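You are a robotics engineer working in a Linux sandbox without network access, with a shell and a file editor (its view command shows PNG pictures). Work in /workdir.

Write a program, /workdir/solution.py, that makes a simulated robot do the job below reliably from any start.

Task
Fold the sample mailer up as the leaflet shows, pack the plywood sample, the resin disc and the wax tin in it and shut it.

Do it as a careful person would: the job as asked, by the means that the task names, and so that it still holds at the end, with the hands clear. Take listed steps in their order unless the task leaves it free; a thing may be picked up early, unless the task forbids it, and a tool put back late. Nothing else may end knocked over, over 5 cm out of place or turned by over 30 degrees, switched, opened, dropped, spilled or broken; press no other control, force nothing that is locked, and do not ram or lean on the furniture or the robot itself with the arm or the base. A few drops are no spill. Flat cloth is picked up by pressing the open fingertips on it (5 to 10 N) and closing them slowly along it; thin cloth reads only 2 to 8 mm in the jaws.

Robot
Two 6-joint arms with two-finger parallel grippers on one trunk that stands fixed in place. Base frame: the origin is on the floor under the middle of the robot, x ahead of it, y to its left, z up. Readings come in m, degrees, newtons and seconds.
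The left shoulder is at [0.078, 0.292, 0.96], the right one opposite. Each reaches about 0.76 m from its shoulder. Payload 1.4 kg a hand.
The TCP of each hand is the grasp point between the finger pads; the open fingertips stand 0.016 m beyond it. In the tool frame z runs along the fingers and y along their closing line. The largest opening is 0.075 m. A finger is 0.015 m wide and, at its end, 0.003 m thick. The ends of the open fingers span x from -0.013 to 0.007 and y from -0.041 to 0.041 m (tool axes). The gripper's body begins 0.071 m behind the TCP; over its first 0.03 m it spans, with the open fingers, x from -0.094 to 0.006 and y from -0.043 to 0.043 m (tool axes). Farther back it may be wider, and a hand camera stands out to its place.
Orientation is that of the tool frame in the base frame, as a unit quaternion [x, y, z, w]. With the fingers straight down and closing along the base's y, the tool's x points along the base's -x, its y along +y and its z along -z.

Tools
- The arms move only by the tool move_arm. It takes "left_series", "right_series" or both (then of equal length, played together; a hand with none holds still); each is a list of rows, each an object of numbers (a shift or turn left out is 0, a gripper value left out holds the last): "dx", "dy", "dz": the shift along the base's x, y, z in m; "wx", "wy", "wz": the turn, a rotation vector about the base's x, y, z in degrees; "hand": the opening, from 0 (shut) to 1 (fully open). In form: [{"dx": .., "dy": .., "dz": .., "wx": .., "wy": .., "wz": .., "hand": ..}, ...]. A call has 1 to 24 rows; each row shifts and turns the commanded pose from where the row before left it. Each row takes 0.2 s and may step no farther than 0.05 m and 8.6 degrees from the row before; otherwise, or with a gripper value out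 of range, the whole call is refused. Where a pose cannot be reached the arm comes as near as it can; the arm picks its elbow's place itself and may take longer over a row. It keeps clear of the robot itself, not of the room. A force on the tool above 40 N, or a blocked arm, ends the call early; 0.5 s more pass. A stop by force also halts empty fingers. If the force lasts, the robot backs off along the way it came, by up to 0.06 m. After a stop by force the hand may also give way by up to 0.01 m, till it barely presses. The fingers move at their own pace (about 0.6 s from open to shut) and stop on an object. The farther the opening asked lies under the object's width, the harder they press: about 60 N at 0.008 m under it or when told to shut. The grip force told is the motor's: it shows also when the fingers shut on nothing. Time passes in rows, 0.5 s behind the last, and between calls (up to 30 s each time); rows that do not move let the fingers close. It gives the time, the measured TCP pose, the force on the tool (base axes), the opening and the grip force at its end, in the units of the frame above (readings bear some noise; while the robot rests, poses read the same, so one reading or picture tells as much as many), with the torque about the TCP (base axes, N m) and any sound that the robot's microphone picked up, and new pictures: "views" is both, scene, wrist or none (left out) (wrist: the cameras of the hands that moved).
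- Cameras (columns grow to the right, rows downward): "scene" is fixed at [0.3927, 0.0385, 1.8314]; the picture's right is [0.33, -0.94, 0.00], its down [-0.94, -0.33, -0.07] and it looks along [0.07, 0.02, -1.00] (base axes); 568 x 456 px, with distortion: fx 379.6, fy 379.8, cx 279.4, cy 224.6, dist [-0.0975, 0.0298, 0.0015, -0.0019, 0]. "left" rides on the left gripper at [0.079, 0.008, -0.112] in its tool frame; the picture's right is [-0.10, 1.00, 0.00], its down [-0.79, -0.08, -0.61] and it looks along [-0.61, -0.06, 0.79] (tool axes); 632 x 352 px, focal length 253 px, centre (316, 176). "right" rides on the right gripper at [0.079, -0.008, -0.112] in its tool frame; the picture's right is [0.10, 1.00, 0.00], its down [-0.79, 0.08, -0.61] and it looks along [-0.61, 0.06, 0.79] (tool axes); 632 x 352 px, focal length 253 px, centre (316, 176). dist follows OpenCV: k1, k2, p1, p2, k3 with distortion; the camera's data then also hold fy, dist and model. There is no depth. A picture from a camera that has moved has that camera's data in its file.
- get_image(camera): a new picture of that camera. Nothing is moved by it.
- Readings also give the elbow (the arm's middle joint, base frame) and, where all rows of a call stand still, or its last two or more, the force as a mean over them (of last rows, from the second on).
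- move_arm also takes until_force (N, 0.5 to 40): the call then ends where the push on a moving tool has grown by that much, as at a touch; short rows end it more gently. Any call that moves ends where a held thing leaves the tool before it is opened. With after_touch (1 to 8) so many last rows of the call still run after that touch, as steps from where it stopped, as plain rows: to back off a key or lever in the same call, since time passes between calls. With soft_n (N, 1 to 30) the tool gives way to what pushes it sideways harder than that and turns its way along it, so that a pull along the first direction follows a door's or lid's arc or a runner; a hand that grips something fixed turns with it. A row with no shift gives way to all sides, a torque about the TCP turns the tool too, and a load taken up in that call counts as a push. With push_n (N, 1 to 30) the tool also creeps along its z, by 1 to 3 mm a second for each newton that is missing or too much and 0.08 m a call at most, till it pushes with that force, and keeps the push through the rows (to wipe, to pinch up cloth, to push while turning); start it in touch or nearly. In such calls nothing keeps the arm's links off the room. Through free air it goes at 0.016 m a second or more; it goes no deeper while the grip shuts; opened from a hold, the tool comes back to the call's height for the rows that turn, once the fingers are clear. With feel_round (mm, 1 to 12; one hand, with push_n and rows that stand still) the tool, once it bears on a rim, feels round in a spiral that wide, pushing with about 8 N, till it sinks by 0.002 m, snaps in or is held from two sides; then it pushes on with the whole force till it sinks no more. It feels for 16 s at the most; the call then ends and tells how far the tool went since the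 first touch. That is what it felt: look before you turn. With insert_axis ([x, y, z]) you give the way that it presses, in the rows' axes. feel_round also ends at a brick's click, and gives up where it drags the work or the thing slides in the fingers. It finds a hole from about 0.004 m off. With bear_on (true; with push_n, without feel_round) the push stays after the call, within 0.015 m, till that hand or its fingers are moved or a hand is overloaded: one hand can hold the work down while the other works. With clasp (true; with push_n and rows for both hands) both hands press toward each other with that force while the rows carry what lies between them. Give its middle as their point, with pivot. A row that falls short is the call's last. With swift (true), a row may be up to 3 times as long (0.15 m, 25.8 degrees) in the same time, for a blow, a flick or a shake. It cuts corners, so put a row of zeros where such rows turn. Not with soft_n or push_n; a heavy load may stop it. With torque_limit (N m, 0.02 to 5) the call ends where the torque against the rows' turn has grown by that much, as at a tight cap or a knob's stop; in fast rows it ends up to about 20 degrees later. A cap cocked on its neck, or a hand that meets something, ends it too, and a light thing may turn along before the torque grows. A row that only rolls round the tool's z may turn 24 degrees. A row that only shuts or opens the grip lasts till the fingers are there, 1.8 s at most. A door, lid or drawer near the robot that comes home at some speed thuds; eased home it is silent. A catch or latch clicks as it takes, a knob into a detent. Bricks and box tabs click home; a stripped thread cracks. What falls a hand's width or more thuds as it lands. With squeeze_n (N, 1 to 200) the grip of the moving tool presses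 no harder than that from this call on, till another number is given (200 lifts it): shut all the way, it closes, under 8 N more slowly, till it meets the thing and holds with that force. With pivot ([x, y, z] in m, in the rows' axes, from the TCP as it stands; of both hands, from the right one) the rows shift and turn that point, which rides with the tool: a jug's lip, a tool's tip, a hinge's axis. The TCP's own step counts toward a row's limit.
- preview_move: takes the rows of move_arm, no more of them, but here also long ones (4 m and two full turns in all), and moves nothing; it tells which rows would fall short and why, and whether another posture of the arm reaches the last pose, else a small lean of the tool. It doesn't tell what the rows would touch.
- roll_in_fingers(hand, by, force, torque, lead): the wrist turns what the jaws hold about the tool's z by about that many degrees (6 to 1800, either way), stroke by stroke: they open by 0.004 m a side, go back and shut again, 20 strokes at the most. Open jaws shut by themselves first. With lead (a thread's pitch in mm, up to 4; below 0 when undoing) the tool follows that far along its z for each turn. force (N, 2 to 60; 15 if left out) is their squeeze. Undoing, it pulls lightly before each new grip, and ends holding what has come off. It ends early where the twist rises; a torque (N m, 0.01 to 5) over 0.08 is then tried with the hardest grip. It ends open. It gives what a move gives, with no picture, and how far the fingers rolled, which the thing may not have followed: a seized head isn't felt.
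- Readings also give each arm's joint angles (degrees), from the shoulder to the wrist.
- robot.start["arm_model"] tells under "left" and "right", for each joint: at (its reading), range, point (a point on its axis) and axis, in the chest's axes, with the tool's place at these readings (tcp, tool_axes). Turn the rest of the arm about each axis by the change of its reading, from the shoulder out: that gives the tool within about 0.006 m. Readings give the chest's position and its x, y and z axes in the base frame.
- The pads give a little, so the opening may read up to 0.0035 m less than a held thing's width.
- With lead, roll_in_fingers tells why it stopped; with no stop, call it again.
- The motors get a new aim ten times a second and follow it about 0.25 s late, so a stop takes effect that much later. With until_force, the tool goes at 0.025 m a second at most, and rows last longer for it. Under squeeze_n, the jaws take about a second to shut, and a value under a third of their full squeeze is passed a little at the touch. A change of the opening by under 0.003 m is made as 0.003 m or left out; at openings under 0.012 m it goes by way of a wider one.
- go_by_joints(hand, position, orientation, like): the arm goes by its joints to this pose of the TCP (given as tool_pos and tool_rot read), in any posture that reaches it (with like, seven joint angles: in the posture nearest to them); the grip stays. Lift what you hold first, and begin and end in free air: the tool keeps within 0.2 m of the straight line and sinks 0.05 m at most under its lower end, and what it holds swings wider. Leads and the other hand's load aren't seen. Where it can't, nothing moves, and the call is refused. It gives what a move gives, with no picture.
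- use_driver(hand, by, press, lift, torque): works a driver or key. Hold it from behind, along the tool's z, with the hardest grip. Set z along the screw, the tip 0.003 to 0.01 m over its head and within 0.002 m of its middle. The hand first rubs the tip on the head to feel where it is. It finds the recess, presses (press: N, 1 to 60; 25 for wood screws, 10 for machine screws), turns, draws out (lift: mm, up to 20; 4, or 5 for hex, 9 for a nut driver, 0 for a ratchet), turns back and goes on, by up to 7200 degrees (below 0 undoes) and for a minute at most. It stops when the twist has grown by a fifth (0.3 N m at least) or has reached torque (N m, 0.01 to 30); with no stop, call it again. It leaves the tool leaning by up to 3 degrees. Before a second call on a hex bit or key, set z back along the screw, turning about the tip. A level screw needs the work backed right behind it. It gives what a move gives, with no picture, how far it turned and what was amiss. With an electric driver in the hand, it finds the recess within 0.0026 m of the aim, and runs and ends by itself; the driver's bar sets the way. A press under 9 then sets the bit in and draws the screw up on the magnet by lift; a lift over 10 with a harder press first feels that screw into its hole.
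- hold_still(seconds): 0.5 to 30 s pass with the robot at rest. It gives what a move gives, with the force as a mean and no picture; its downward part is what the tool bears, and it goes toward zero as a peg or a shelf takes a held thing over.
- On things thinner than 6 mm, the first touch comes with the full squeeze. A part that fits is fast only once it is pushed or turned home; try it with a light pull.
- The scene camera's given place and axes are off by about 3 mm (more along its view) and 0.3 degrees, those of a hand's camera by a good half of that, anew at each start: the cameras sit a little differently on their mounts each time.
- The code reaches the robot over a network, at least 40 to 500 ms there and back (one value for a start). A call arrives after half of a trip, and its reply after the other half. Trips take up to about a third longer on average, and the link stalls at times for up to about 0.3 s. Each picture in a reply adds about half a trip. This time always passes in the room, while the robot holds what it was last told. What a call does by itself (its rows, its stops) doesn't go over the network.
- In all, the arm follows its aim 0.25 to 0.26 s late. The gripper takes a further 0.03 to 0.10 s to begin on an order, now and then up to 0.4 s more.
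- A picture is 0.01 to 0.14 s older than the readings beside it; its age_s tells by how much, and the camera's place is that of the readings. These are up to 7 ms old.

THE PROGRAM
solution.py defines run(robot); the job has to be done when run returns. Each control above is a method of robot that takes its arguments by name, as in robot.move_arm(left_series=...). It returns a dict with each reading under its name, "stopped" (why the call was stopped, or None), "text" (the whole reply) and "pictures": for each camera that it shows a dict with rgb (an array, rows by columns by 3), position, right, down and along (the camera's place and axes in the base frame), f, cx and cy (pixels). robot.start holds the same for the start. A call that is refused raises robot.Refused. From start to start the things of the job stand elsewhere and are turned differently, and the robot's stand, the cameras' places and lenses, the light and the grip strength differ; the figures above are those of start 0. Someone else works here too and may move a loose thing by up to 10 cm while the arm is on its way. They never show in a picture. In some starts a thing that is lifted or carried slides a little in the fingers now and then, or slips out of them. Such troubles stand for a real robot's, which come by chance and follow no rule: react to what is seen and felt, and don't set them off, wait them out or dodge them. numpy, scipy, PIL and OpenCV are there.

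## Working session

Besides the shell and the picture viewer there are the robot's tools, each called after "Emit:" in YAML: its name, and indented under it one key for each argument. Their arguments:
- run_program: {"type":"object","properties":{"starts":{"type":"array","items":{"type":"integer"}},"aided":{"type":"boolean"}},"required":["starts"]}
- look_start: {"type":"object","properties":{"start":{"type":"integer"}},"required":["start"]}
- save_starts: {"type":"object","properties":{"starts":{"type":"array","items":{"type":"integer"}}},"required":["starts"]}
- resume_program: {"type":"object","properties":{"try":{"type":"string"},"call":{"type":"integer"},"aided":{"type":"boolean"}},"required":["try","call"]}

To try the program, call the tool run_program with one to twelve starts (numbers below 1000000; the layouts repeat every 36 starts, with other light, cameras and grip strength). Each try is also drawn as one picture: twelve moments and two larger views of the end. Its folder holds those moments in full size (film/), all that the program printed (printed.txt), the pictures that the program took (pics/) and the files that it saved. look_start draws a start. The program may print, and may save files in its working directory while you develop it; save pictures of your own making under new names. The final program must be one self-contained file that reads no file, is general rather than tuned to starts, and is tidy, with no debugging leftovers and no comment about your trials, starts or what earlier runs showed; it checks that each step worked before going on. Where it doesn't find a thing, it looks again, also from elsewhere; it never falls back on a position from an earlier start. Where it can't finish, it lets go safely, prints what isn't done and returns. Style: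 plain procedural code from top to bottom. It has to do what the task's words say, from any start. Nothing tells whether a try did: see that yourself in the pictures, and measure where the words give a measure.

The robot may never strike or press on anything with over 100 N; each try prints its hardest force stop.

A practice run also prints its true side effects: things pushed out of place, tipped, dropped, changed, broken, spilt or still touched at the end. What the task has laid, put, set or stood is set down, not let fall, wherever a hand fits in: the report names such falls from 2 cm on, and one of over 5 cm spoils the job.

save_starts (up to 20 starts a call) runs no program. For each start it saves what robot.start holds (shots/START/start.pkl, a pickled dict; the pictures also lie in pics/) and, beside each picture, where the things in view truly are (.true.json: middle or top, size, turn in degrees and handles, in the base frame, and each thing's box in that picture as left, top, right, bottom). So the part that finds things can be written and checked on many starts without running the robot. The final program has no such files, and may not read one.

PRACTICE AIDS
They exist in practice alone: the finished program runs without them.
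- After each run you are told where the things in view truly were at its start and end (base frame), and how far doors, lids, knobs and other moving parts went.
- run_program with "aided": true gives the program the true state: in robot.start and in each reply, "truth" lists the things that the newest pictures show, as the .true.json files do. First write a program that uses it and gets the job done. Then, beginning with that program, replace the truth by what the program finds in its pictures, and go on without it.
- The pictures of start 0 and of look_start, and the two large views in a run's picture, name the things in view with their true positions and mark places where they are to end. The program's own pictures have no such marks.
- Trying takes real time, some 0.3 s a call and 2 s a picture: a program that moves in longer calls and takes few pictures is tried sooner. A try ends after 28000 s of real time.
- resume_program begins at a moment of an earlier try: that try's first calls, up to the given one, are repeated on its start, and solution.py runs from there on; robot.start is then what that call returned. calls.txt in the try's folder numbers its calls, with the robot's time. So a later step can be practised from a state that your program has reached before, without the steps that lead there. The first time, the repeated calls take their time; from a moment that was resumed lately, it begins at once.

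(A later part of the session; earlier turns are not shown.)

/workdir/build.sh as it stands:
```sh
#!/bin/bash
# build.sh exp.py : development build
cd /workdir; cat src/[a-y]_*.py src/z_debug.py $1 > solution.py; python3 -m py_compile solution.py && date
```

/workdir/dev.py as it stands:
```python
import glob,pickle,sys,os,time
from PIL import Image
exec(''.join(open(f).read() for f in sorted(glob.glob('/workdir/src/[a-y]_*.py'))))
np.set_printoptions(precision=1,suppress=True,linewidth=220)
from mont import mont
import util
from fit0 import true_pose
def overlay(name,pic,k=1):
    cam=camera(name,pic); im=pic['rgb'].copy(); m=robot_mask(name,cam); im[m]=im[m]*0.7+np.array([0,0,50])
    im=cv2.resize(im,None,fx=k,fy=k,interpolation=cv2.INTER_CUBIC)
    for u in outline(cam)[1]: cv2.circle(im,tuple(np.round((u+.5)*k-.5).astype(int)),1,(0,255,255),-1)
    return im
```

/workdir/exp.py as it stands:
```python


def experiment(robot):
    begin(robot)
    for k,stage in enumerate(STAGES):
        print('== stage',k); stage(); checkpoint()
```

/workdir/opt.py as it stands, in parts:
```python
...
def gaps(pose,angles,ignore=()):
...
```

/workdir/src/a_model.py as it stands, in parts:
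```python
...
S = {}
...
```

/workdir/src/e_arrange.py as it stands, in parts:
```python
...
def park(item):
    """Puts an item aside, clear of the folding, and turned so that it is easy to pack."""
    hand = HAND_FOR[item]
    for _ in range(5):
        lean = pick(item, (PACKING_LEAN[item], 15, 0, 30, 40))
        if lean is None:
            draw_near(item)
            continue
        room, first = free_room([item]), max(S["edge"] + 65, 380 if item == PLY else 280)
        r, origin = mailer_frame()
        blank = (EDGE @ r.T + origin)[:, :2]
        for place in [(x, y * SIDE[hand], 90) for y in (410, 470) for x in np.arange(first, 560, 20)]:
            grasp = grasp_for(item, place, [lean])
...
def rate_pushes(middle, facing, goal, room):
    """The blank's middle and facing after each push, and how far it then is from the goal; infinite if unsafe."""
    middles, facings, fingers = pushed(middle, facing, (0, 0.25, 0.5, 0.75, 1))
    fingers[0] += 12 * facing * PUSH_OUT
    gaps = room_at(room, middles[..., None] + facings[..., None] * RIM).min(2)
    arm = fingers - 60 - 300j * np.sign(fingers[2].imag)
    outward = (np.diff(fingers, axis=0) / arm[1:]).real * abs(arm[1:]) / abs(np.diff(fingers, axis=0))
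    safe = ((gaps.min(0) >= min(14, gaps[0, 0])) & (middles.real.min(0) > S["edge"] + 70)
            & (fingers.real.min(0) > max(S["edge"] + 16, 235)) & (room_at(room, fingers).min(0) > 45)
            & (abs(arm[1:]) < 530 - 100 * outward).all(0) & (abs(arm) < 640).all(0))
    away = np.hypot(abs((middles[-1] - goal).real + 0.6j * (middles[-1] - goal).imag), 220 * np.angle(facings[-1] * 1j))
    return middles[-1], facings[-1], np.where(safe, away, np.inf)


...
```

```bash
cd /workdir && cat src/f_fold.py
```

```text
# ---------------------------------------------------------------- folding

def wait(seconds):
    take(S["robot"].hold_still(seconds=seconds))


def check(crease, *names, slid=3.0):
    """Looks how a crease stands after it was bent, and where the mailer has slid to."""
    may_have_slid(slid, slid / 2.5)
    look("scene", *names, guesses=[{crease: angle} for angle in range(0, 111, 10)])
    say('check ' + crease); est()
    return folds()[crease]


def poke(hand, name, y, tool, lift, enough):
    """Gets a flat panel to stand off the table, by a push on its edge and a quick lift through the given places."""
    def pad(x, z):
        return at(hand, (x, y, z), tool, 60, -1)

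    edge = 135.5 if name == "wing" else 219.0
    go(hand, pad(edge + 8, 45))
    look(hand)
    for push in (18, 20, 22, 24):
        go(hand, pad(edge + 7, 5))
        press(hand, 10, 4)
        level = tip_of(hand, -1)[2]
        go(hand, pad(edge + 6, level), pad(edge - 4, level), pad(edge - push, level - 1.2), speed=40)
        say(f'push {push} level {level:.1f}', hand, finger=-1)
        go(hand, *[pad(x - push, z + level) for x, z in lift], speed=250)
        wait(2)
        say('up', hand, finger=-1)
        go(hand, pad(edge, lift[-1][1]), pad(edge + 12, 45))
        expect({hand + " " + name: 16}, 12)
        if name == "top":
            expect({hand + " outer": 2, hand + " inner": 2}, 3)
        may_have_slid(1.5, 0.7)
        look(hand)
        say('free', hand, finger=-1); est()
        if free_edge(hand, "wing" if name == "wing" else "inner", edge)[2] > enough:
            return
    raise Trouble(f"the {hand} {name} did not come up")


def free_edge(hand, panel, x):
    """Where the point of a panel is now that lay at this x when flat."""
    r, shift = panel_frames(own_folds(hand))["right " + panel]
    return r @ [x, 160 if panel == "wing" else 0, 0] + shift


def lid_tool(angle):
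    return held(*[np.interp(angle, [0, 40, 75, 110, 146], values) for values in
                  ([65, 62, 85, 130, 170], [52, 52, 48, 42, 35], [-25, -27, -10, 10, 20])])


def lift_by_wing(hand, crease, angle):
    """Slides a finger under the raised wing to its root, and bends the blank up about a crease that is held down."""
    tool = held(80, 54, -12)

    def root(lift, x=80):
        return at(hand, turn([lift, 0, 0]) @ [x, 165 - crease, 0] + [0, crease, 0], tool)

    go(hand, at(hand, (150, 165, 60), tool), at(hand, (146, 165, 5), tool))
    go(hand, at(hand, (89, 165, 5), tool), speed=60)
    say('wedged', hand)
    go(hand, root(5, 84), *map(root, np.linspace(12, angle, 7)), speed=120)
    wait(3)
    snap('scene'); say('lifted', hand)
    go(hand, *map(root, np.linspace(angle, 22, 6)[1:]))
    go(hand, root(18, 150))


def own_folds(hand, **changes):
    """The creases' angles with this hand's end of the box taken as the right one."""
    angles = {name.replace(hand, "right"): angle for name, angle in folds().items() if OTHER[hand] not in name}
    return {**angles, **{name if name in PANELS else "right " + name.replace("_", " "): angle
                         for name, angle in changes.items()}}


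def ear_tool(name, angle):
    if name == "front ear":
        return held(45, 33, -10)
    return held(*[np.interp(angle, [0, 45, 90, 120, 155], values) for values in
                  ([45, 45, 45, 48, 55], [43, 41, 42, 42, 42], [-15, -18, -55, -80, -92])])


def fold_ear(hand, name):
    """Sweeps an ear round till it nearly lies on its wall, so that it springs back to square."""
    def pose(angle, gap=0.0):
        return against(hand, "right " + name, (122, -64 if name == "front ear" else 66),
                       own_folds(hand, **{name: angle}), ear_tool(name, angle), gap)

    r, _ = mailer_frame()
    outward = r @ [-SIDE[hand], 0, 0]
    start = folds()[hand + " " + name]
    go(hand, shifted(pose(start, 10), 50 * outward + [0, 0, 50]), pose(start, 10))
    say('before', hand)
    follow(hand, map(pose, (25, 50, 75, 100, 122, 142, 157, 160)))
    wait(3)
    say('held', hand)
    go(hand, *[pose(angle, 4) for angle in (135, 110, 85, 65)])
    go(hand, shifted(pose(65, 4), 50 * outward + [0, 0, 50]))
    expect({hand + " " + name: 92}, 8)


def push_front(hand, angles, seconds):
    """Bends the front wall in through these angles."""
    tool = held(180, 38, 0)

    def pose(angle, gap=0.0):
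        spot = (38, -46.5 - np.interp(angle, [28, 60, 90], [26, 38, 47]))
        return against(hand, "front", spot, own_folds(hand, front=angle), tool, gap, level=True)

    start = folds()["front"]
    go(hand, shifted(pose(start, 12), [0, 0, 50]), pose(start, 12))
    follow(hand, map(pose, angles), mailer_frame()[0] @ [0, 12 if start < 50 else 3, 0])
    wait(seconds)
    say('held', hand)
    go(hand, *[pose(angle, 4) for angle in (130, 110, 90, 70) if angle < angles[-1]])
    go(hand, at(hand, (100, -100, 90), tool))
    expect({"front": 81}, 4)


def push_back(hand, angles, seconds):
    """Bends the back wall in through these angles, by a push on the far corner of the flap."""
    def pose(angle, gap=0.0):
        bent = np.interp(angle, [start, start + 20], [0, 10 if start < 55 else 4])
        return against(hand, "flap", (64, 215), own_folds(hand, back=angle, lid=bent), lid_tool(angle), gap)

    start, outward = folds()["back"], mailer_frame()[0] @ [-SIDE[hand], 0, 0]
    go(hand, at(hand, (200, 60, 150), lid_tool(start)), shifted(pose(start, 14), 100 * outward), pose(start, 14))
    follow(hand, map(pose, angles))
    wait(seconds)
    say('held', hand)
    go(hand, *[pose(angle, 4) for angle in (125, 105, 85, 65) if angle < angles[-1]])
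    go(hand, shifted(pose(65, 4), 110 * outward))
    expect({"back": 79, "lid": 2}, 4)


def tilted(tilt, lean=30):
    """Jaws across a side wall, the hand tilted outward, and leaning to the front to keep clear of the lid."""
    return turn([0, tilt, 0]) @ held(90, lean, -90)


def crease_side(hand):
    """Stands a side's inner wall up by a push on its edge, and bends it far back, so that it stays square."""
    def pad(x, z, tilt):
        return at(hand, (x, -20, z), tilted(tilt, 26), 70, -1)

    poke(hand, "top", -20, tilted(6, 26), [(210, 30), (197, 62)], 9)
    x, _, z = free_edge(hand, "inner", 219)
    z = max(6, z - 8)
    go(hand, pad(x + 12, z, 20), pad(x - 3, z, 20))
    go(hand, pad(194, max(z, 26), 20), pad(181, 46, 20), pad(163, 56, 22))
    snap('scene'); say('up', hand, finger=-1)
    go(hand, pad(147, 47, 28), pad(129, 41, 32), pad(113, 31, 35), pad(107, 20, 35))
    wait(3)
    snap('scene'); say('over', hand, finger=-1)
    go(hand, pad(125, 36, 35), pad(150, 48, 28), pad(180, 45, 10))
    expect({hand + " top": 88, hand + " inner": 5, hand + " outer": 2}, 6)


def raise_side(hand):
    """Lifts the outer wall by the standing inner wall, so that it stays off the table."""
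    def grip(outer, opening=0.0):
        tilt = -0.1 * outer
        tip = 98.2 + 58 * cos(outer) + 36 * sin(tilt), -14, 1.3 + 58 * sin(outer) + 36 * cos(tilt)
        return at(hand, tip, tilted(tilt), opening)

    go(hand, grip(0, 44))
    go(hand, grip(0), squeeze_n=30)
    say('gripped', hand)
    go(hand, *map(grip, (15, 30, 45, 60, 76)))
    wait(2)
    snap('scene'); say('raised', hand)
    go(hand, *map(grip, (60, 45)))
    go(hand, grip(45, 50), squeeze_n=200)
    go(hand, at(hand, (135, -15, 125), tilted(0), 46), at(hand, (190, -15, 120), tilted(25), 46))
    expect({hand + " outer": 42, hand + " top": 66, hand + " inner": 0}, 8)


def roll_side(hand):
    """Takes the side's top between the jaws, rolls it over the ears and squeezes the tab into its slot."""
    def jaws(x, z, tilt, opening):
        return at(hand, (x, np.interp(z, [10, 38], [0, -8]) if tilt < 10 else -8 - tilt / 6, z),
                  tilted(tilt, 32 - tilt / 7), opening, -1)

    def across(x, opening, z=12):
        return at(hand, (x, 0, z), tilted(0, 32), opening)

    go(hand, jaws(215, 50, 52, 54), jaws(176, 18, 52, 54), jaws(150, 15, 52, 54))
    snap('scene'); say('before', hand, finger=-1)
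    if not follow(hand, [jaws(*values) for values in (
            (134, 28, 52, 54), (115, 43, 52, 54), (100, 48, 50, 54), (99, 48, 38, 54), (100, 44, 20, 52),
            (102, 38, 2, 48), (103, 24, 0, 44), (103, 12, 0, 40))]):
        raise Trouble('blocked')
    go(hand, across(89, 30))
    snap('scene'); say('narrowed', hand)
    go(hand, across(89, 0), squeeze_n=200)
    snap('scene'); say('squeezed', hand)
    seat(hand)


def seat(hand):
    def across(x, opening, z=12):
        return at(hand, (x, 0, z), tilted(0, 32), opening)

    clicks = S["clicks"]
    go(hand, across(94, 0))
    wall = tip_of(hand)[0]
    for _ in range(4):
        go(hand, across(wall, 18), across(wall, 18, 26))
        go(hand, across(wall, 0, 26), squeeze_n=2)
        tab(hand, 'light')
        go(hand, across(wall, 0, 11), speed=15)
        tab(hand, 'dragged')
        go(hand, across(wall, 18))
        tab(hand, 'open')
        if S["clicks"] > clicks:
            break
    go(hand, across(wall, 30), squeeze_n=200)
    go(hand, at(hand, (wall, -7, 78), tilted(0), 30), at(hand, (wall - 2, -7, 78), tilted(0)))
    go(hand, at(hand, (wall - 2, -7, 64), tilted(0)))
    press(hand, 10, 4)
    snap('scene'); say('pressed', hand)
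    go(hand, at(hand, (wall, -10, 90), tilted(0)), at(hand, (170, -10, 110), tilted(15)))
    expect({hand + " " + name: 90 for name in ("outer", "top", "inner")}, 3)
    expect({hand + " " + name: 90 for name in ("front ear", "back ear")}, 1)
    expect({"front": 88, "back": 87}, 2)


def lift_walls(holder, worker):
    """Gives the front and back creases a first bend, lifting the blank by a wing of the lid."""
    pressing, poking = held(120, 24, -45), held(90, 22, -77)
    move(220, **{holder: way_to(holder, at(holder, (90, 90, 110), pressing, 60), 110),
                 worker: way_to(worker, at(worker, (170, 130, 100), poking, 60), 110)})
    look("scene", holder, worker)
    hold(holder, (58, 128), pressing)
    poke(worker, "wing", 166, poking, [(130, 22), (121, 36)], 20)
    for crease, y, spot, tool, angle, enough in (("front", -46.5, (-10, -59), held(175, 16, -40), 74, 22),
                                                 ("back", 46.5, (45, 20), held(180, 34, -15), 82, 30)):
        for more in (0, 6, 10):
            go(holder, shifted(aimed(holder), [0, 0, 50]), at(holder, (50, 20, 90), tool))
            hold(holder, spot, tool, 20)
            may_have_slid(2, 1)
            look(worker)
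            lift_by_wing(worker, y, angle + more)
            go(holder, shifted(aimed(holder), [0, 0, 12]), speed=15)
            move(**{holder: [shifted(aimed(holder), [0, 0, 50])], worker: [at(worker, (190, 90, 120), held(85, 30, -12))]})
            expect({crease: enough + 9, worker + " wing": 32}, 6)
            if check(crease, holder, worker, slid=10 if crease == "front" else 4) > enough:
                break
        else:
            raise Trouble(f"the {crease} wall does not lift")


def make_room():
    """Shoves a blank that lies too near the chest away from it, by the front edges of both side walls."""
    tool = held(70, 14, 60)
    for _ in range(3):
        if S["x"][0] > WORK_X - 16:
            return
        way = mailer_frame()[0] @ [0, WORK_X - S["x"][0] + 14, 0]
        move(**{hand: way_to(hand, at(hand, (190, -60, 7), tool), 100) for hand in HANDS})
        for hand in HANDS:
            press(hand, 8, 3)
        move(60, **{hand: [shifted(aimed(hand), way - [0, 0, 2])] for hand in HANDS})
        move(**{hand: [shifted(aimed(hand), [-10, 0, 100])] for hand in HANDS})
        S["x"][0] = WORK_X - 3
        check("front", *HANDS, slid=10)


def stand_walls(holder, worker):
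    """Bends the front wall and then the back wall far in, so that they spring back upright."""
    make_room()
    move(**{holder: [at(holder, (150, 0, 100), held(160, 30, 0))], worker: [at(worker, (190, -20, 110), held(130, 33, 0))]})
    for _ in range(3):
        hold(holder, (45, 22), held(180, 30, 0), 30)
        go(worker, at(worker, (110, -112, 90), held(180, 36, 0)))
        may_have_slid(2, 1)
        look(worker)
        start = folds()["front"]
        push_front(worker, [start + 6, *[a for a in (48, 62, 77, 92, 107, 122, 136, 148, 150) if a > start + 10]], 4)
        let_go(holder, 70)
        if check("front", worker) > 70:
            break
    else:
        raise Trouble("the front wall does not stand")
    for _ in range(3):
        go(worker, at(worker, (200, -20, 120), held(130, 36, 0)))
        go(holder, at(holder, (110, 0, 110), held(135, 30, -5)), at(holder, (150, 15, 90), held(90, 30, -5)))
        hold(holder, (150, 25), held(90, 30, -5), 28)
        start = folds()["back"]
        push_back(worker, [start + 10, *[a for a in (70, 90, 108, 124, 136, 142) if a > start + 15]], 4)
        let_go(holder, 70)
        if check("back", holder) > 70:
            return
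    raise Trouble("the back wall does not stand")


def hold_bottom(holder, worker):
    """Presses the box down from inside, at the end that is not worked on."""
    tool = held(90, 31, -65)
    move(**{holder: [at(holder, (190, -20, 110), tool)], worker: [at(worker, (200, 0, 110), held(60, 35, -10))]})
    may_have_slid(2, 1)
    look("scene", holder, worker)
    go(holder, at(holder, (60, -8, 105), tool))
    hold(holder, (48, -2), tool, 25)
    may_have_slid(1, 0.5)


def leave_bottom(holder):
    tool = held(90, 31, -65)
    go(holder, at(holder, (50, -4, 30), tool), at(holder, (60, -10, 105), tool), at(holder, (190, -20, 110), tool))


def fold_ears(worker):
    hold_bottom(OTHER[worker], worker)
    for name in ("back ear", "front ear"):
        for _ in range(3):
            fold_ear(worker, name)
            expect({wall: folds()[wall] for wall in ("front", "back")}, 4)
            if check(worker + " " + name, worker, slid=1) > 72:
                break
        else:
            raise Trouble(f"the {worker} {name} does not stay in")
    go(worker, at(worker, (200, 0, 110), held(60, 35, -10)))
    leave_bottom(OTHER[worker])


def square_walls(worker):
    """Nudges the front and back walls upright again, so that the ears lie where the side walls will come."""
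    push_back(worker, (78, 88), 0.5)
    go(worker, at(worker, (200, 0, 130), held(120, 38, 0)), at(worker, (130, -90, 90), held(180, 38, 0)))
    push_front(worker, (82, 89), 0.5)
    go(worker, at(worker, (200, -40, 110), held(130, 20, 0)))


def lock_side(worker, first):
    hold_bottom(OTHER[worker], worker)
    if first:
        square_walls(worker)
        say('squared'); est()
    crease_side(worker)
    snap('scene'); say('creased')
    raise_side(worker)
    snap('scene'); say('raised')
    roll_side(worker)
    leave_bottom(OTHER[worker])
    may_have_slid(4, 1.5)
    expect({worker + " wing": 0}, 8)
    look("scene", *HANDS)
    say('locked'); est()
```

```bash
cd /workdir && cat src/g_pack.py src/h_shut.py src/y_main.py src/z_debug.py; cat t5.py
```

```text
# ---------------------------------------------------------------- packing

PLACE_IN_BOX = {PLY: (2, 2), DISC: (49, 9), TIN: (47, 9)}


def in_box(item, place):
    """A place on the table in the terms of at() for the item's hand, with the yaw counted from the mailer's."""
    r, origin = mailer_frame()
    x, y, _ = r.T @ ([*place[:2], TABLE] - origin)
    return np.array([-SIDE[HAND_FOR[item]] * x, y, wrap(2 * (place[2] - S["x"][POSE][2])) / 2])


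def put_in(item):
    """Carries the item in the hand into the box; False if it is lost on the way."""
    hand = HAND_FOR[item]
    tool = held(90, 30, -90) if item == PLY else held(180, 11, -90)
    x, y = PLACE_IN_BOX[item]
    wide = 0 if item == PLY else 7
    travel(hand, at(hand, (300, -18, 36), turn([0, 0, -25 * (item != PLY)]) @ tool), 36, 150)
    go(hand, at(hand, (185, -18, 45), tool))
    if not holds(item):
        return False
    may_have_slid(2, 1)
    look(hand)
    tip = tip_of(hand)
    r, origin = mailer_frame()
    near = origin + r @ (tip * [-SIDE[hand], 1, 1])
    score, place = find_item(item, shoot(hand), near, 24, tip[2] - GRASP_HEIGHT)
    off = (in_box(item, place) - [*tip[:2], 0]) * (score > 0.25)
    snap('scene'); say(f'in hand {item} {score:.2f} {off}', hand); things()
    if item == PLY:
        tool = turn([0, 0, -np.clip(off[2], -8, 8)]) @ tool
        y -= off[1]
    else:
        x -= off[0]
    go(hand, at(hand, (150, -18, 86), tool), at(hand, (x + wide, -12, 86), tool), at(hand, (x + wide, y, 78), tool))
    if not holds(item):
        return False
    follow(hand, [at(hand, (x + wide, y, 55), tool), at(hand, (x + wide, y, 32), tool),
                  at(hand, (x + wide, y, 15), tool), at(hand, (x, y, 14), tool)], speed=70)
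    say('lowered', hand)
    release(item, 6)
    say('released', hand)
    opening = aimed(hand)[2]
    go(hand, at(hand, (x + 1, y, 40), tool, opening), at(hand, (x + wide, y - 3, 85), tool, opening), speed=90)
    S["items"][item] = np.array([*(origin + r @ [-SIDE[hand] * PLACE_IN_BOX[item][0], y, 0])[:2], 0])
    score, place = find_item(item, shoot(hand), S["items"][item], 60, CARD)
    snap('scene'); say(f'packed {item} {score:.2f} {in_box(item, place)}', hand); things()
    go(hand, at(hand, (x + wide, -15, 95), tool, opening), at(hand, (250, -15, 100), held(130 - 40 * (item == PLY), 20, -45), opening))
    return True


def pack(item):
    hand = HAND_FOR[item]
    for _ in range(5):
        if pick(item, [PACKING_LEAN[item]]) is None:
            park(item)
        elif put_in(item):
            return
        else:
            go(hand, (*aimed(hand)[:2], 75), squeeze_n=200)
            search_items([item])
    raise Trouble(f"the {item} cannot be packed")


# ---------------------------------------------------------------- shutting

def grip_front(hand, x=48, lean=14, force=24):
    """Takes the front wall between the jaws and presses the box on the table."""
    tool = held(180, lean, 0)
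    go(hand, at(hand, (x + 15, -60, 100), tool, 30), at(hand, (x + 8, -47.5, 72), tool, 30),
       at(hand, (x, -47.5, 38), tool, 30))
    go(hand, at(hand, (x, -47.5, 38), tool))
    press(hand, force, 5)
    say('front gripped', hand)


def free_front(hand):
    go(hand, shifted(aimed(hand), [0, 0, true_arm(hand)[0][2] - aimed(hand)[0][2]]))
    go(hand, (*aimed(hand)[:2], 30))
    let_go(hand, 55)


def fold_wing(hand):
    """Sweeps a wing forward with one finger, till the jaws can pinch it against the lid."""
    tool = held(180, 55, 0)
    r, shift = panel_frames(folds())["lid"]
    _, lid, z = r @ [0, 156, CARD / 2] + shift

    def front_pad(x, y):
        return at(hand, (x, lid + y, z), tool, max(0, 14 - y), 1)

    go(hand, at(hand, (175, 20, 130), held(160, 50, 0)), at(hand, (160, lid + 30, z), held(165, 55, 0)), front_pad(117, 30))
    say('behind', hand, finger=1)
    follow(hand, [front_pad(*place) for place in ((117, -5), (113, -22), (102, -34), (86, -39), (70, -36), (60, -28))])
    go(hand, at(hand, (58, lid - 4, z), tool, 42))
    go(hand, at(hand, (58, lid - 4, z), tool, 10))
    wait(3)
    snap('scene'); say('pinched', hand)
    go(hand, at(hand, (58, lid - 4, z), tool, 42))
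    go(hand, front_pad(66, -36), front_pad(110, -40), at(hand, (165, 0, 130), held(160, 50, 0), 54))
    expect({hand + " wing": 98}, 8)


def on_lid(panel, y, lid, flap, x=0.0, depth=0.0):
    """Where a point of the lid or the flap is at these angles; depth counts from the outer face inward."""
    r, shift = panel_frames({"back": np.interp(lid, [-6, 0, 9], [85, 89, 91]), "lid": lid, "flap": flap})[panel]
    return r @ [x, y, depth] + shift


def bend_flap(hand):
    """Grips the flap by its corner and turns it forward, while the lid is kept from coming along."""
    def grip(lid, flap, opening=0.0, out=0.0):
        tip = on_lid("flap", 219 + 0.5 * out, lid, flap, 58 + 0.87 * out, CARD / 2)
        return at(hand, tip, turn([lid + flap - 2, 0, 0]) @ held(180, 58, 0), opening)

    lid = folds()["lid"]
    go(hand, at(hand, (150, 20, 190), held(165, 50, 0), 40), grip(lid, 0, 40, 50), grip(lid, 0, 40))
    go(hand, grip(lid, 0))
    say('flap gripped', hand)
    follow(hand, [grip(*angles) for angles in ((-3, 20), (-7, 42), (-11, 62), (-14, 82))])
    wait(3)
    snap('scene'); say('flap bent', hand)
    go(hand, grip(-12, 64), grip(-4, 48))
    go(hand, grip(-4, 48, 24))
    go(hand, grip(-4, 48, 24, 60))
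    expect({"lid": -3, "flap": 47}, 6)


def shut_lid(hand):
    """Pinches the flap's crease between the fingertips, leads the flap in behind the front wall and presses."""
    def tool(pitch):
        return turn([pitch, 0, 0]) @ held(180, 10, 0)

    def pinch(lid, flap, pitch, slack, gap=0.0):
        opening = min(52, 35 * sin(flap) / cos(lid - pitch) + 2 + slack) if flap > 90 else 52
        return at(hand, on_lid("flap", 194.3 + 35, lid, flap, 22, -gap), tool(pitch), opening, 1)

    def push(lid, pitch, opening):
        return at(hand, on_lid("lid", 166, lid, 90, 22), tool(pitch), opening, -1)

    lid, flap = folds()["lid"], folds()["flap"]
    go(hand, at(hand, (110, 40, 200), held(170, 35, -45), 52), pinch(lid, flap, 14, 0, 14))
    follow(hand, [pinch(*values) for values in (
        (lid, flap, 12, 0), (4, 62, 10, 0), (8, 82, 8, 0), (10, 100, 6, 12), (11, 114, 5, 7), (13, 126, 5, 0),
        (24, 126, 12, 0), (35, 126, 19, 0), (45, 126, 25, 0), (54, 126, 30, 0), (62, 124, 33, 0))], speed=80)
    go(hand, push(68, 15, 44), push(74, 0, 50), speed=80)
    snap('scene'); say('in', hand)
    go(hand, push(82, 0, 50), push(88, 0, 50), speed=60)
    snap('scene'); say('down', hand)
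    press(hand, 15, 4)
    wait(3)
    snap('scene'); say('pressed', hand)
    let_go(hand, 50)


def close_box():
    for holder, worker in (HANDS[::-1], HANDS):
        move(**{hand: [at(hand, (165, -40, 130), held(160, 30, 0), 30)] for hand in HANDS})
        may_have_slid(2, 1)
        look("scene", *HANDS)
        grip_front(holder)
        fold_wing(worker)
        check(worker + " wing", worker)
        if holder == "right":
            free_front(holder)
    bend_flap(worker)
    free_front(holder)
    go(holder, at(holder, (190, -40, 130), held(150, 30, 0), 60))
    check("flap", *HANDS, slid=4)
    checkpoint()
    shut_lid(worker)
    snap('scene'); say('shut')


# ---------------------------------------------------------------- the job

def begin(robot):
    start_state()
    S.update(robot=robot, reply=robot.start, items={}, clicks=0)
    S["sent"] = {hand: (*read_pose(hand), 75.0) for hand in HANDS}


def arrange():
    survey()
    print('edge', S['edge']); say('surveyed'); est(); things()
    for item in SIZE:
        if abs(S["items"][item][1]) < 350:
            park(item)
    slide_blank()
    snap('scene'); say('placed'); est(); things()


def pack_all():
    for item in SIZE:
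        pack(item)


STAGES = [arrange, lambda: lift_walls("right", "left"), lambda: stand_walls("right", "left"),
          lambda: fold_ears("left"), lambda: fold_ears("right"), lambda: lock_side("left", True),
          lambda: lock_side("right", False), pack_all, close_box]
# ==== development only
import pickle, copy, time, os
np.set_printoptions(precision=1, suppress=True, linewidth=220)
LOG=[]; MOVES=[]; T0=time.time()
SHORT={'front wall':'front','back wall':'back','lid':'lid','tuck flap':'flap'}
for _h in HANDS:
    SHORT.update({_h+' '+a:_h+' '+b for a,b in (('front ear','front ear'),('back ear','back ear'),('lid wing','wing'),('outer wall','outer'),('wall top','top'),('inner wall','inner'))})
def abbr(n): return ''.join(w[0] for w in n.split()).upper() if ' ' in n else n
def truth_of(r):
    T={t['name']:t for t in (r.get('truth') or [])}
    return T,{SHORT[k[14:]]:t['now'] for k,t in T.items() if k[14:] in SHORT}
def say(tag,*hands,**kw):
    r=S['reply']; T,A=truth_of(r); m=T.get('sample mailer')
    print(f"#{S.get('n',0)} {r['time']:.0f}s/{time.time()-T0:.0f} {tag}",*[f"{h[0].upper()} {tip_of(h,kw.get('finger',0))} F{np.array(r[h+'_force'])} o{r[h+'_opening']*1000:.0f}" for h in hands],
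          ' '.join(f"{abbr(k)}={A[k]:.1f}" for k in CREASES if k in A and abs(A[k])>=0.3), (f"M{np.array(m['centre'])*1000} {m['yaw']:.0f} t{m['tilt']}" if m else ''),flush=True)
def est(tag=''):
    sd=np.sqrt(np.diag(S['cov']))[FOLDS]
    print('   est',tag,S['x'][POSE],' '.join(f"{abbr(k)}={a:.0f}~{s:.0f}" for (k,a),s in zip(folds().items(),sd) if abs(a)>=2),flush=True)
_take=take
def take(reply):
    S['n']=S.get('n',0)+1
    extra=[x for x in reply['text'].split('\n') if x and not x.startswith(('left_','right_','time','chest','stops so far')) and 'joints allow' not in x]
    if any('as much as was asked' in x for x in extra): pass
    elif extra or reply['stopped']: print('   !!',S['n'],[x[:260] for x in extra] or reply['stopped'],flush=True)
    MOVES.append((S['n'],copy.deepcopy(S['sent']),{k:v for k,v in reply.items() if k!='pictures'},S['x'].copy()))
    return _take(reply)
_use=use_picture
def use_picture(name,picture):
    before=(S['x'].copy(),S['cov'].copy(),dict(S['grey']))
    share=_use(name,picture)
    LOG.append(dict(n=S['n'],name=name,picture=picture,reply={k:v for k,v in S['reply'].items() if k!='pictures'},before=before,x=S['x'].copy(),share=share))
    if share<0.7: print('   pic',S['n'],name,round(share,2))
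    return share
def shoot(name):
    r=S['robot'].get_image(camera=name); picture=r['pictures'][name]; S['n']=S.get('n',0)+1
    if 'truth' in r: S['reply']=dict(S['reply'],truth=r['truth'])
    LOG.append(dict(n=S['n'],name=name,picture=picture,reply={k:v for k,v in S['reply'].items() if k!='pictures'},x=S['x'].copy(),shot=True,grey=dict(S['grey'])))
    return view_of(name,picture)
def things():
    T=truth_of(S['reply'])[0]
    print('   true',*[f"{n[:3]} {np.array(T[n]['centre'])*1000} y{T[n]['yaw']:.0f} t{T[n].get('tilt')}" for n in SIZE if n in T],'| est',*[f"{n[:3]} {p}" for n,p in S['items'].items()],flush=True)
_look=look
def look(*names,**k):
    S['n']=S.get('n',0)+len(names); return _look(*names,**k)
def checkpoint():
    pickle.dump({k:v for k,v in S.items() if k!='robot'},open(f"state_{S['n']}.pkl",'wb')); print('   checkpoint',S['n'],flush=True)
def restore(robot,path):
    S.update(pickle.load(open(path,'rb'))); S['robot']=robot; S['reply']=dict(S['reply'],**{k:v for k,v in robot.start.items() if k!='pictures'}) if 'left_tool_pos' in robot.start else S['reply']
def aided_start(robot):
    start_state(); S.update(robot=robot,reply=robot.start,pictures={},n=0)
    S['sent']={h:(*read_pose(h),75.0) for h in HANDS}
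    m=truth_of(robot.start)[0]['sample mailer']
    for j,v in enumerate([m['centre'][0]*1000,m['centre'][1]*1000,m['yaw']]): reset(j,v,0.6)
def snap(*names):
    for n in names:
        r=S['robot'].get_image(camera=n); S['n']+=1
        if 'truth' in r: S['reply']=dict(S['reply'],truth=r['truth'])
def run(robot):
    try: experiment(robot)
    finally: pickle.dump(LOG,open('log.pkl','wb')); pickle.dump(MOVES,open('moves.pkl','wb'))
def sync():
    """aided: take mailer pose and folds from the truth"""
    T,A=truth_of(S['reply']); m=T.get('sample mailer')
    if m:
        for j,v in enumerate([m['centre'][0]*1000,m['centre'][1]*1000,m['yaw']]): reset(j,v,0.6)
    expect(A,0.5)
def rewind(robot,run,state,n):
    """state of an earlier checkpoint, with the commands and estimate of call n of that run"""
    restore(robot,f'/workdir/runs/{state}')
    m=[m for m in pickle.load(open(f'/workdir/runs/{run}/moves.pkl','rb')) if m[0]<=n][-1]
    S['sent'],S['x'],S['n']=m[1],m[3],n
    if 'left_tool_pos' not in robot.start or robot.start['time']==0: S['reply']=m[2]
def tab(hand,tag):
    snap('scene'); A=truth_of(S['reply'])[1]; o,t,i=[A.get(hand+' '+k,np.nan) for k in('outer','top','inner')]; r=S['reply']
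    print(f"#{S['n']} {tag} O={o:.1f} T={t:.1f} I={i:.1f} tab x={98.2+58*cos(o)+6.9*cos(o+t)+59.2*cos(o+t+i):.2f} z={1.3+58*sin(o)+6.9*sin(o+t)+59.2*sin(o+t+i):.2f} open {r[hand+'_opening']*1000:.1f} grip {r[hand+'_grip_force']:.0f} F{np.array(r[hand+'_force'])} tip {tip_of(hand)}",flush=True)
# offline: parking feasibility and push planning on all layouts
exec(open('dev.py').read())
import warnings; warnings.simplefilter('ignore')
rng=np.random.default_rng(0)
for s in map(int,sys.argv[1:]) if sys.argv[1:] else range(36):
    st=util.start(s); TT=util.truth(s); S.clear(); start_state(); S.update(reply=st); t0=time.time()
    v=view_of('scene',st['pictures']['scene']); S['edge']={0:305,16:180,3:180,27:180}.get(s) or find_table_edge([v]); S['leaflet']=find_leaflet(v)
    c,yaw=true_pose(TT); S['x'][POSE]=[*c*1000,yaw]
    S['items']={n:np.array([*np.array(TT[n]['centre'][:2])*1000,TT[n]['yaw']]) for n in SIZE}
    txt=f"{s} edge {S['edge']:.0f} "
    for n,x in zip(SIZE,(0,110,0)):
        g=grasp_for(n,S['items'][n],(PACKING_LEAN[n],15,0,30,40)); txt+=f"{n[:3]} {g and (round(g[0]),g[1])} "
    for n,x in zip(SIZE,(0,110,0)):
        if abs(S['items'][n][1])<350: S['items'][n]=np.array([max(S['edge']+65,380)+x,410*SIDE[HAND_FOR[n]],90])
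    goal=np.array([max(min(WORK_X,XS[S['leaflet'][:,abs(YS)<110].any(1)].min(initial=900)-266),S['edge']+76),0,-90]); txt+=f'goal {goal[0]:.0f}'; seq=''
    for k in range(24):
        off=S['x'][POSE]-goal
        if abs(off[0])<9 and abs(off[1])<20 and abs(wrap(off[2]))<3: break
        try: hand,tool,track,end=plan_push(complex(*goal[:2])-1j*MIDDLE)
        except Trouble: seq+=' STUCK'; break
        d=np.array(end)-S['x'][POSE]; d[2]=wrap(d[2]); L=np.linalg.norm(np.diff(track,axis=0),axis=1).sum()
        seq+=f" {hand[0]}{L:.0f}"
        S['x'][POSE]=np.array(end)+rng.normal(size=3)*[2+L*.04,2+L*.04,.7+L*.015]
    print(txt,'yaw',round(yaw),'n',k,seq,S['x'][POSE]-goal,f'{time.time()-t0:.0f}s',flush=True)
```

```bash
cd /workdir
sed -i 's/pick(item, (PACKING_LEAN\[item\], 15, 0, 30, 40))/pick(item, (PACKING_LEAN[item], 15, 0, 30, 40, -15, -28))/' src/e_arrange.py
sed -i 's/(PACKING_LEAN\[n\],15,0,30,40)/(PACKING_LEAN[n],15,0,30,40,-15,-28)/' t5.py
time python3 t5.py 27 30 8 10 35
```

```text
27 edge 180 ply (87, 30) res (37, 0) wax (-58, -28) goal 334 yaw 104 n 7  l244 l187 l242 l188 r142 r77 l54 [-2.1 -5.4  0.2] 6s
30 edge 208 ply (-1, 30) res (83, 0) wax (-60, -15) goal 398 yaw -79 n 2  l143 l24 [ 6.6 -5.9 -0.2] 2s
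8 edge 304 ply (30, 30) res (75, 0) wax (-43, 0) goal 398 yaw 40 n 1  r143 STUCK [-15.6 129.5 108.7] 1s
10 edge 256 ply (30, 15) res (76, 0) wax (-38, 0) goal 398 yaw 24 n 4  l244 l242 l242 l54 [-4.  -8.1 -0.2] 4s
35 edge 354 ply None res (72, 15) wax (-41, 0) goal 430 yaw 110 n 5  l242 l243 l188 l142 r37 [-4.  -0.   0.9] 4s
real	0m18.418s
user	0m14.230s
sys	0m4.277s
```

```bash
cd /workdir && python3 - <<'E'
import re
p='src/e_arrange.py'; s=open(p).read()
s=s.replace('''(gaps.min(0) >= min(14, gaps[0, 0])) & (middles.real.min(0) > S["edge"] + 70)''','''(gaps.min(0) >= min(14, gaps[0, 0])) & (middles.real.min(0) > min(S["edge"] + 70, middle.real - 2))''')
open(p,'w').write(s)
E
time python3 t5.py | cut -c1-170
```

```text
0 edge 305 ply (26, 30) res (77, 0) wax (-42, 0) goal 398 yaw -11 n 4  l142 l107 r242 r24 [-0.8  2.4 -0. ] 4s
1 edge 262 ply (15, 30) res (95, 0) wax (-52, 0) goal 398 yaw -91 n 3  l107 r54 l37 [-0.1 -0.3 -0. ] 2s
2 edge 250 ply (-16, 30) res (60, 0) wax (-57, 0) goal 398 yaw 145 n 5  l243 r244 r187 r108 l77 [-7.8  2.9 -0.7] 4s
3 edge 180 ply (93, 30) res (63, 30) wax (-31, 0) goal 370 yaw -143 n 5  l142 l142 l77 l54 r37 [ 3.3 16.6  0.1] 2s
4 edge 218 ply (60, 30) res (93, 0) wax (-34, 0) goal 398 yaw -102 n 3  l107 l54 l24 [-0.5  3.1  0.1] 2s
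5 edge 300 ply (-31, 30) res (65, 0) wax (-63, 0) goal 398 yaw -69 n 2  r107 r54 [-2.1 10.3 -0.9] 1s
6 edge 262 ply (-12, 30) res (92, 0) wax (-40, 0) goal 398 yaw -115 n 2  l188 l54 [-3.8 -2.9  2. ] 2s
7 edge 210 ply (57, 30) res (70, 0) wax (-55, 0) goal 394 yaw 164 n 4  l242 l143 l187 l24 [-3.9  2.1 -0.8] 3s
8 edge 304 ply (30, 30) res (75, 0) wax (-43, 0) goal 398 yaw 40 n 7  r143 l244 r242 l108 l54 r142 r37 [-7.8 18.9  0.9] 5s
9 edge 310 ply (2, 30) res (97, 0) wax (-39, 0) goal 398 yaw -99 n 2  l107 l37 [-8.4 -4.6 -1.5] 1s
10 edge 256 ply (30, 15) res (76, 0) wax (-38, 0) goal 398 yaw 24 n 4  l244 l242 l242 r77 [-6.  14.8  0.8] 4s
11 edge 180 ply (10, 30) res (60, 30) wax (-52, 0) goal 378 yaw -65 n 3  l243 r142 l54 [-5.  10.4 -2.1] 2s
12 edge 212 ply (-81, 30) res (74, 0) wax (-77, 0) goal 378 yaw -158 n 3  l242 l187 l54 [-3.4 10.3  0.3] 3s
13 edge 258 ply (12, 30) res (53, 40) wax (-61, 0) goal 398 yaw -78 n 2  l107 l24 [ 3.5 -0.9 -0.7] 2s
14 edge 266 ply (72, 15) res (91, 0) wax (-47, 0) goal 398 yaw -15 n 3  l187 r187 l37 [-5.1 -0.1 -1.4] 3s
15 edge 208 ply (45, 30) res (113, 0) wax (-50, 0) goal 398 yaw -89 n 2  l77 l37 [-4.2  5.1  0. ] 2s
16 edge 180 ply (100, 30) res (74, 0) wax (-54, 0) goal 398 yaw 134 n 5  r143 l242 l244 l143 r37 [ 0.1 -0.8 -1.4] 5s
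17 edge 302 ply (61, 30) res (18, 15) wax (-44, 0) goal 398 yaw 113 n 5  l243 r243 l143 l187 r54 [ -4.4 -19.   -0.1] 3s
18 edge 218 ply (-43, 15) res (81, 0) wax (-50, 0) goal 398 yaw -45 n 3  r187 l107 r24 [ 6.2  1.  -2.7] 4s
19 edge 254 ply (-20, 30) res (79, 30) wax (-30, 15) goal 398 yaw -62 n 3  l107 r108 r37 [-2.1 -3.5  2.3] 3s
20 edge 206 ply (-4, 0) res (77, 0) wax (-41, 0) goal 398 yaw -173 n 3  l244 l242 l37 [-0.1 -5.4  0.1] 3s
21 edge 208 ply (-246, 30) res (71, 0) wax (-24, 0) goal 350 yaw 88 n 8  l243 l188 l188 r187 r142 l37 r37 r37 [5.7 1.1 1.4] 6s
22 edge 254 ply (10, 30) res (75, 30) wax (-44, 0) goal 398 yaw -130 n 2  l244 l54 [-4.6 17.3 -1.2] 2s
23 edge 194 ply (-42, 30) res (60, 0) wax (-85, 0) goal 374 yaw -86 n 3  l77 l77 r24 [ 4.4 -6.2  0.5] 2s
24 edge 258 ply (36, 30) res (78, 15) wax (-40, 0) goal 390 yaw -101 n 2  l77 l54 [-1.  -3.1 -1.3] 2s
25 edge 260 ply (-68, 30) res (64, 0) wax (-50, 0) goal 398 yaw -124 n 2  l244 r54 [-7.7 -9.9 -2.6] 2s
26 edge 210 ply (-264, 30) res (83, 0) wax (-32, 0) goal 398 yaw -117 n 3  l188 l54 l24 [-4.6 -0.6 -1.7] 3s
27 edge 180 ply (87, 30) res (37, 0) wax (-58, -28) goal 334 yaw 104 n 8  l244 l187 l187 l242 r107 l107 l77 r54 [ 3.9 -4.8  2.2] 4s
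28 edge 218 ply (72, 30) res (88, 0) wax (-36, 0) goal 398 yaw 81 n 5  r243 l242 l244 l188 r37 [0.2 2.9 0.7] 4s
29 edge 222 ply (31, 30) res (63, 0) wax (-60, 0) goal 398 yaw 20 n 5  r188 l187 r143 r143 l37 [ -0.8 -12.    0.8] 3s
30 edge 208 ply (-1, 30) res (83, 0) wax (-60, -15) goal 398 yaw -79 n 2  l143 l24 [ 0.  -4.2  0.6] 2s
31 edge 258 ply (-30, 30) res (81, 0) wax (-48, 0) goal 398 yaw -43 n 4  r188 l243 r108 l24 [ 8.   7.3 -1.9] 4s
32 edge 264 ply (-61, 30) res (82, 30) wax (-74, 0) goal 398 yaw -78 n 2  l187 l54 [ 6.9 -3.7 -1.4] 3s
33 edge 210 ply (30, 30) res (85, 0) wax (-40, 0) goal 398 yaw -70 n 3  l142 r54 l77 [ -5.1 -13.5  -2.7] 3s
34 edge 214 ply (88, 30) res (77, 0) wax (-40, 0) goal 398 yaw -105 n 3  l142 r54 l24 [ 5.5  2.5 -1.6] 3s
35 edge 354 ply None res (72, 15) wax (-41, 0) goal 430 yaw 110 n 9  l242 l244 l108 l187 l24 l77 r24 r24 r108 [-7.  -5.8  0.8] 3s
real	1m46.548s
user	1m30.771s
sys	0m15.929s
```

```bash
cd /workdir && ./build.sh exp.py
```

```text
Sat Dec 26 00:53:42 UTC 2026
```

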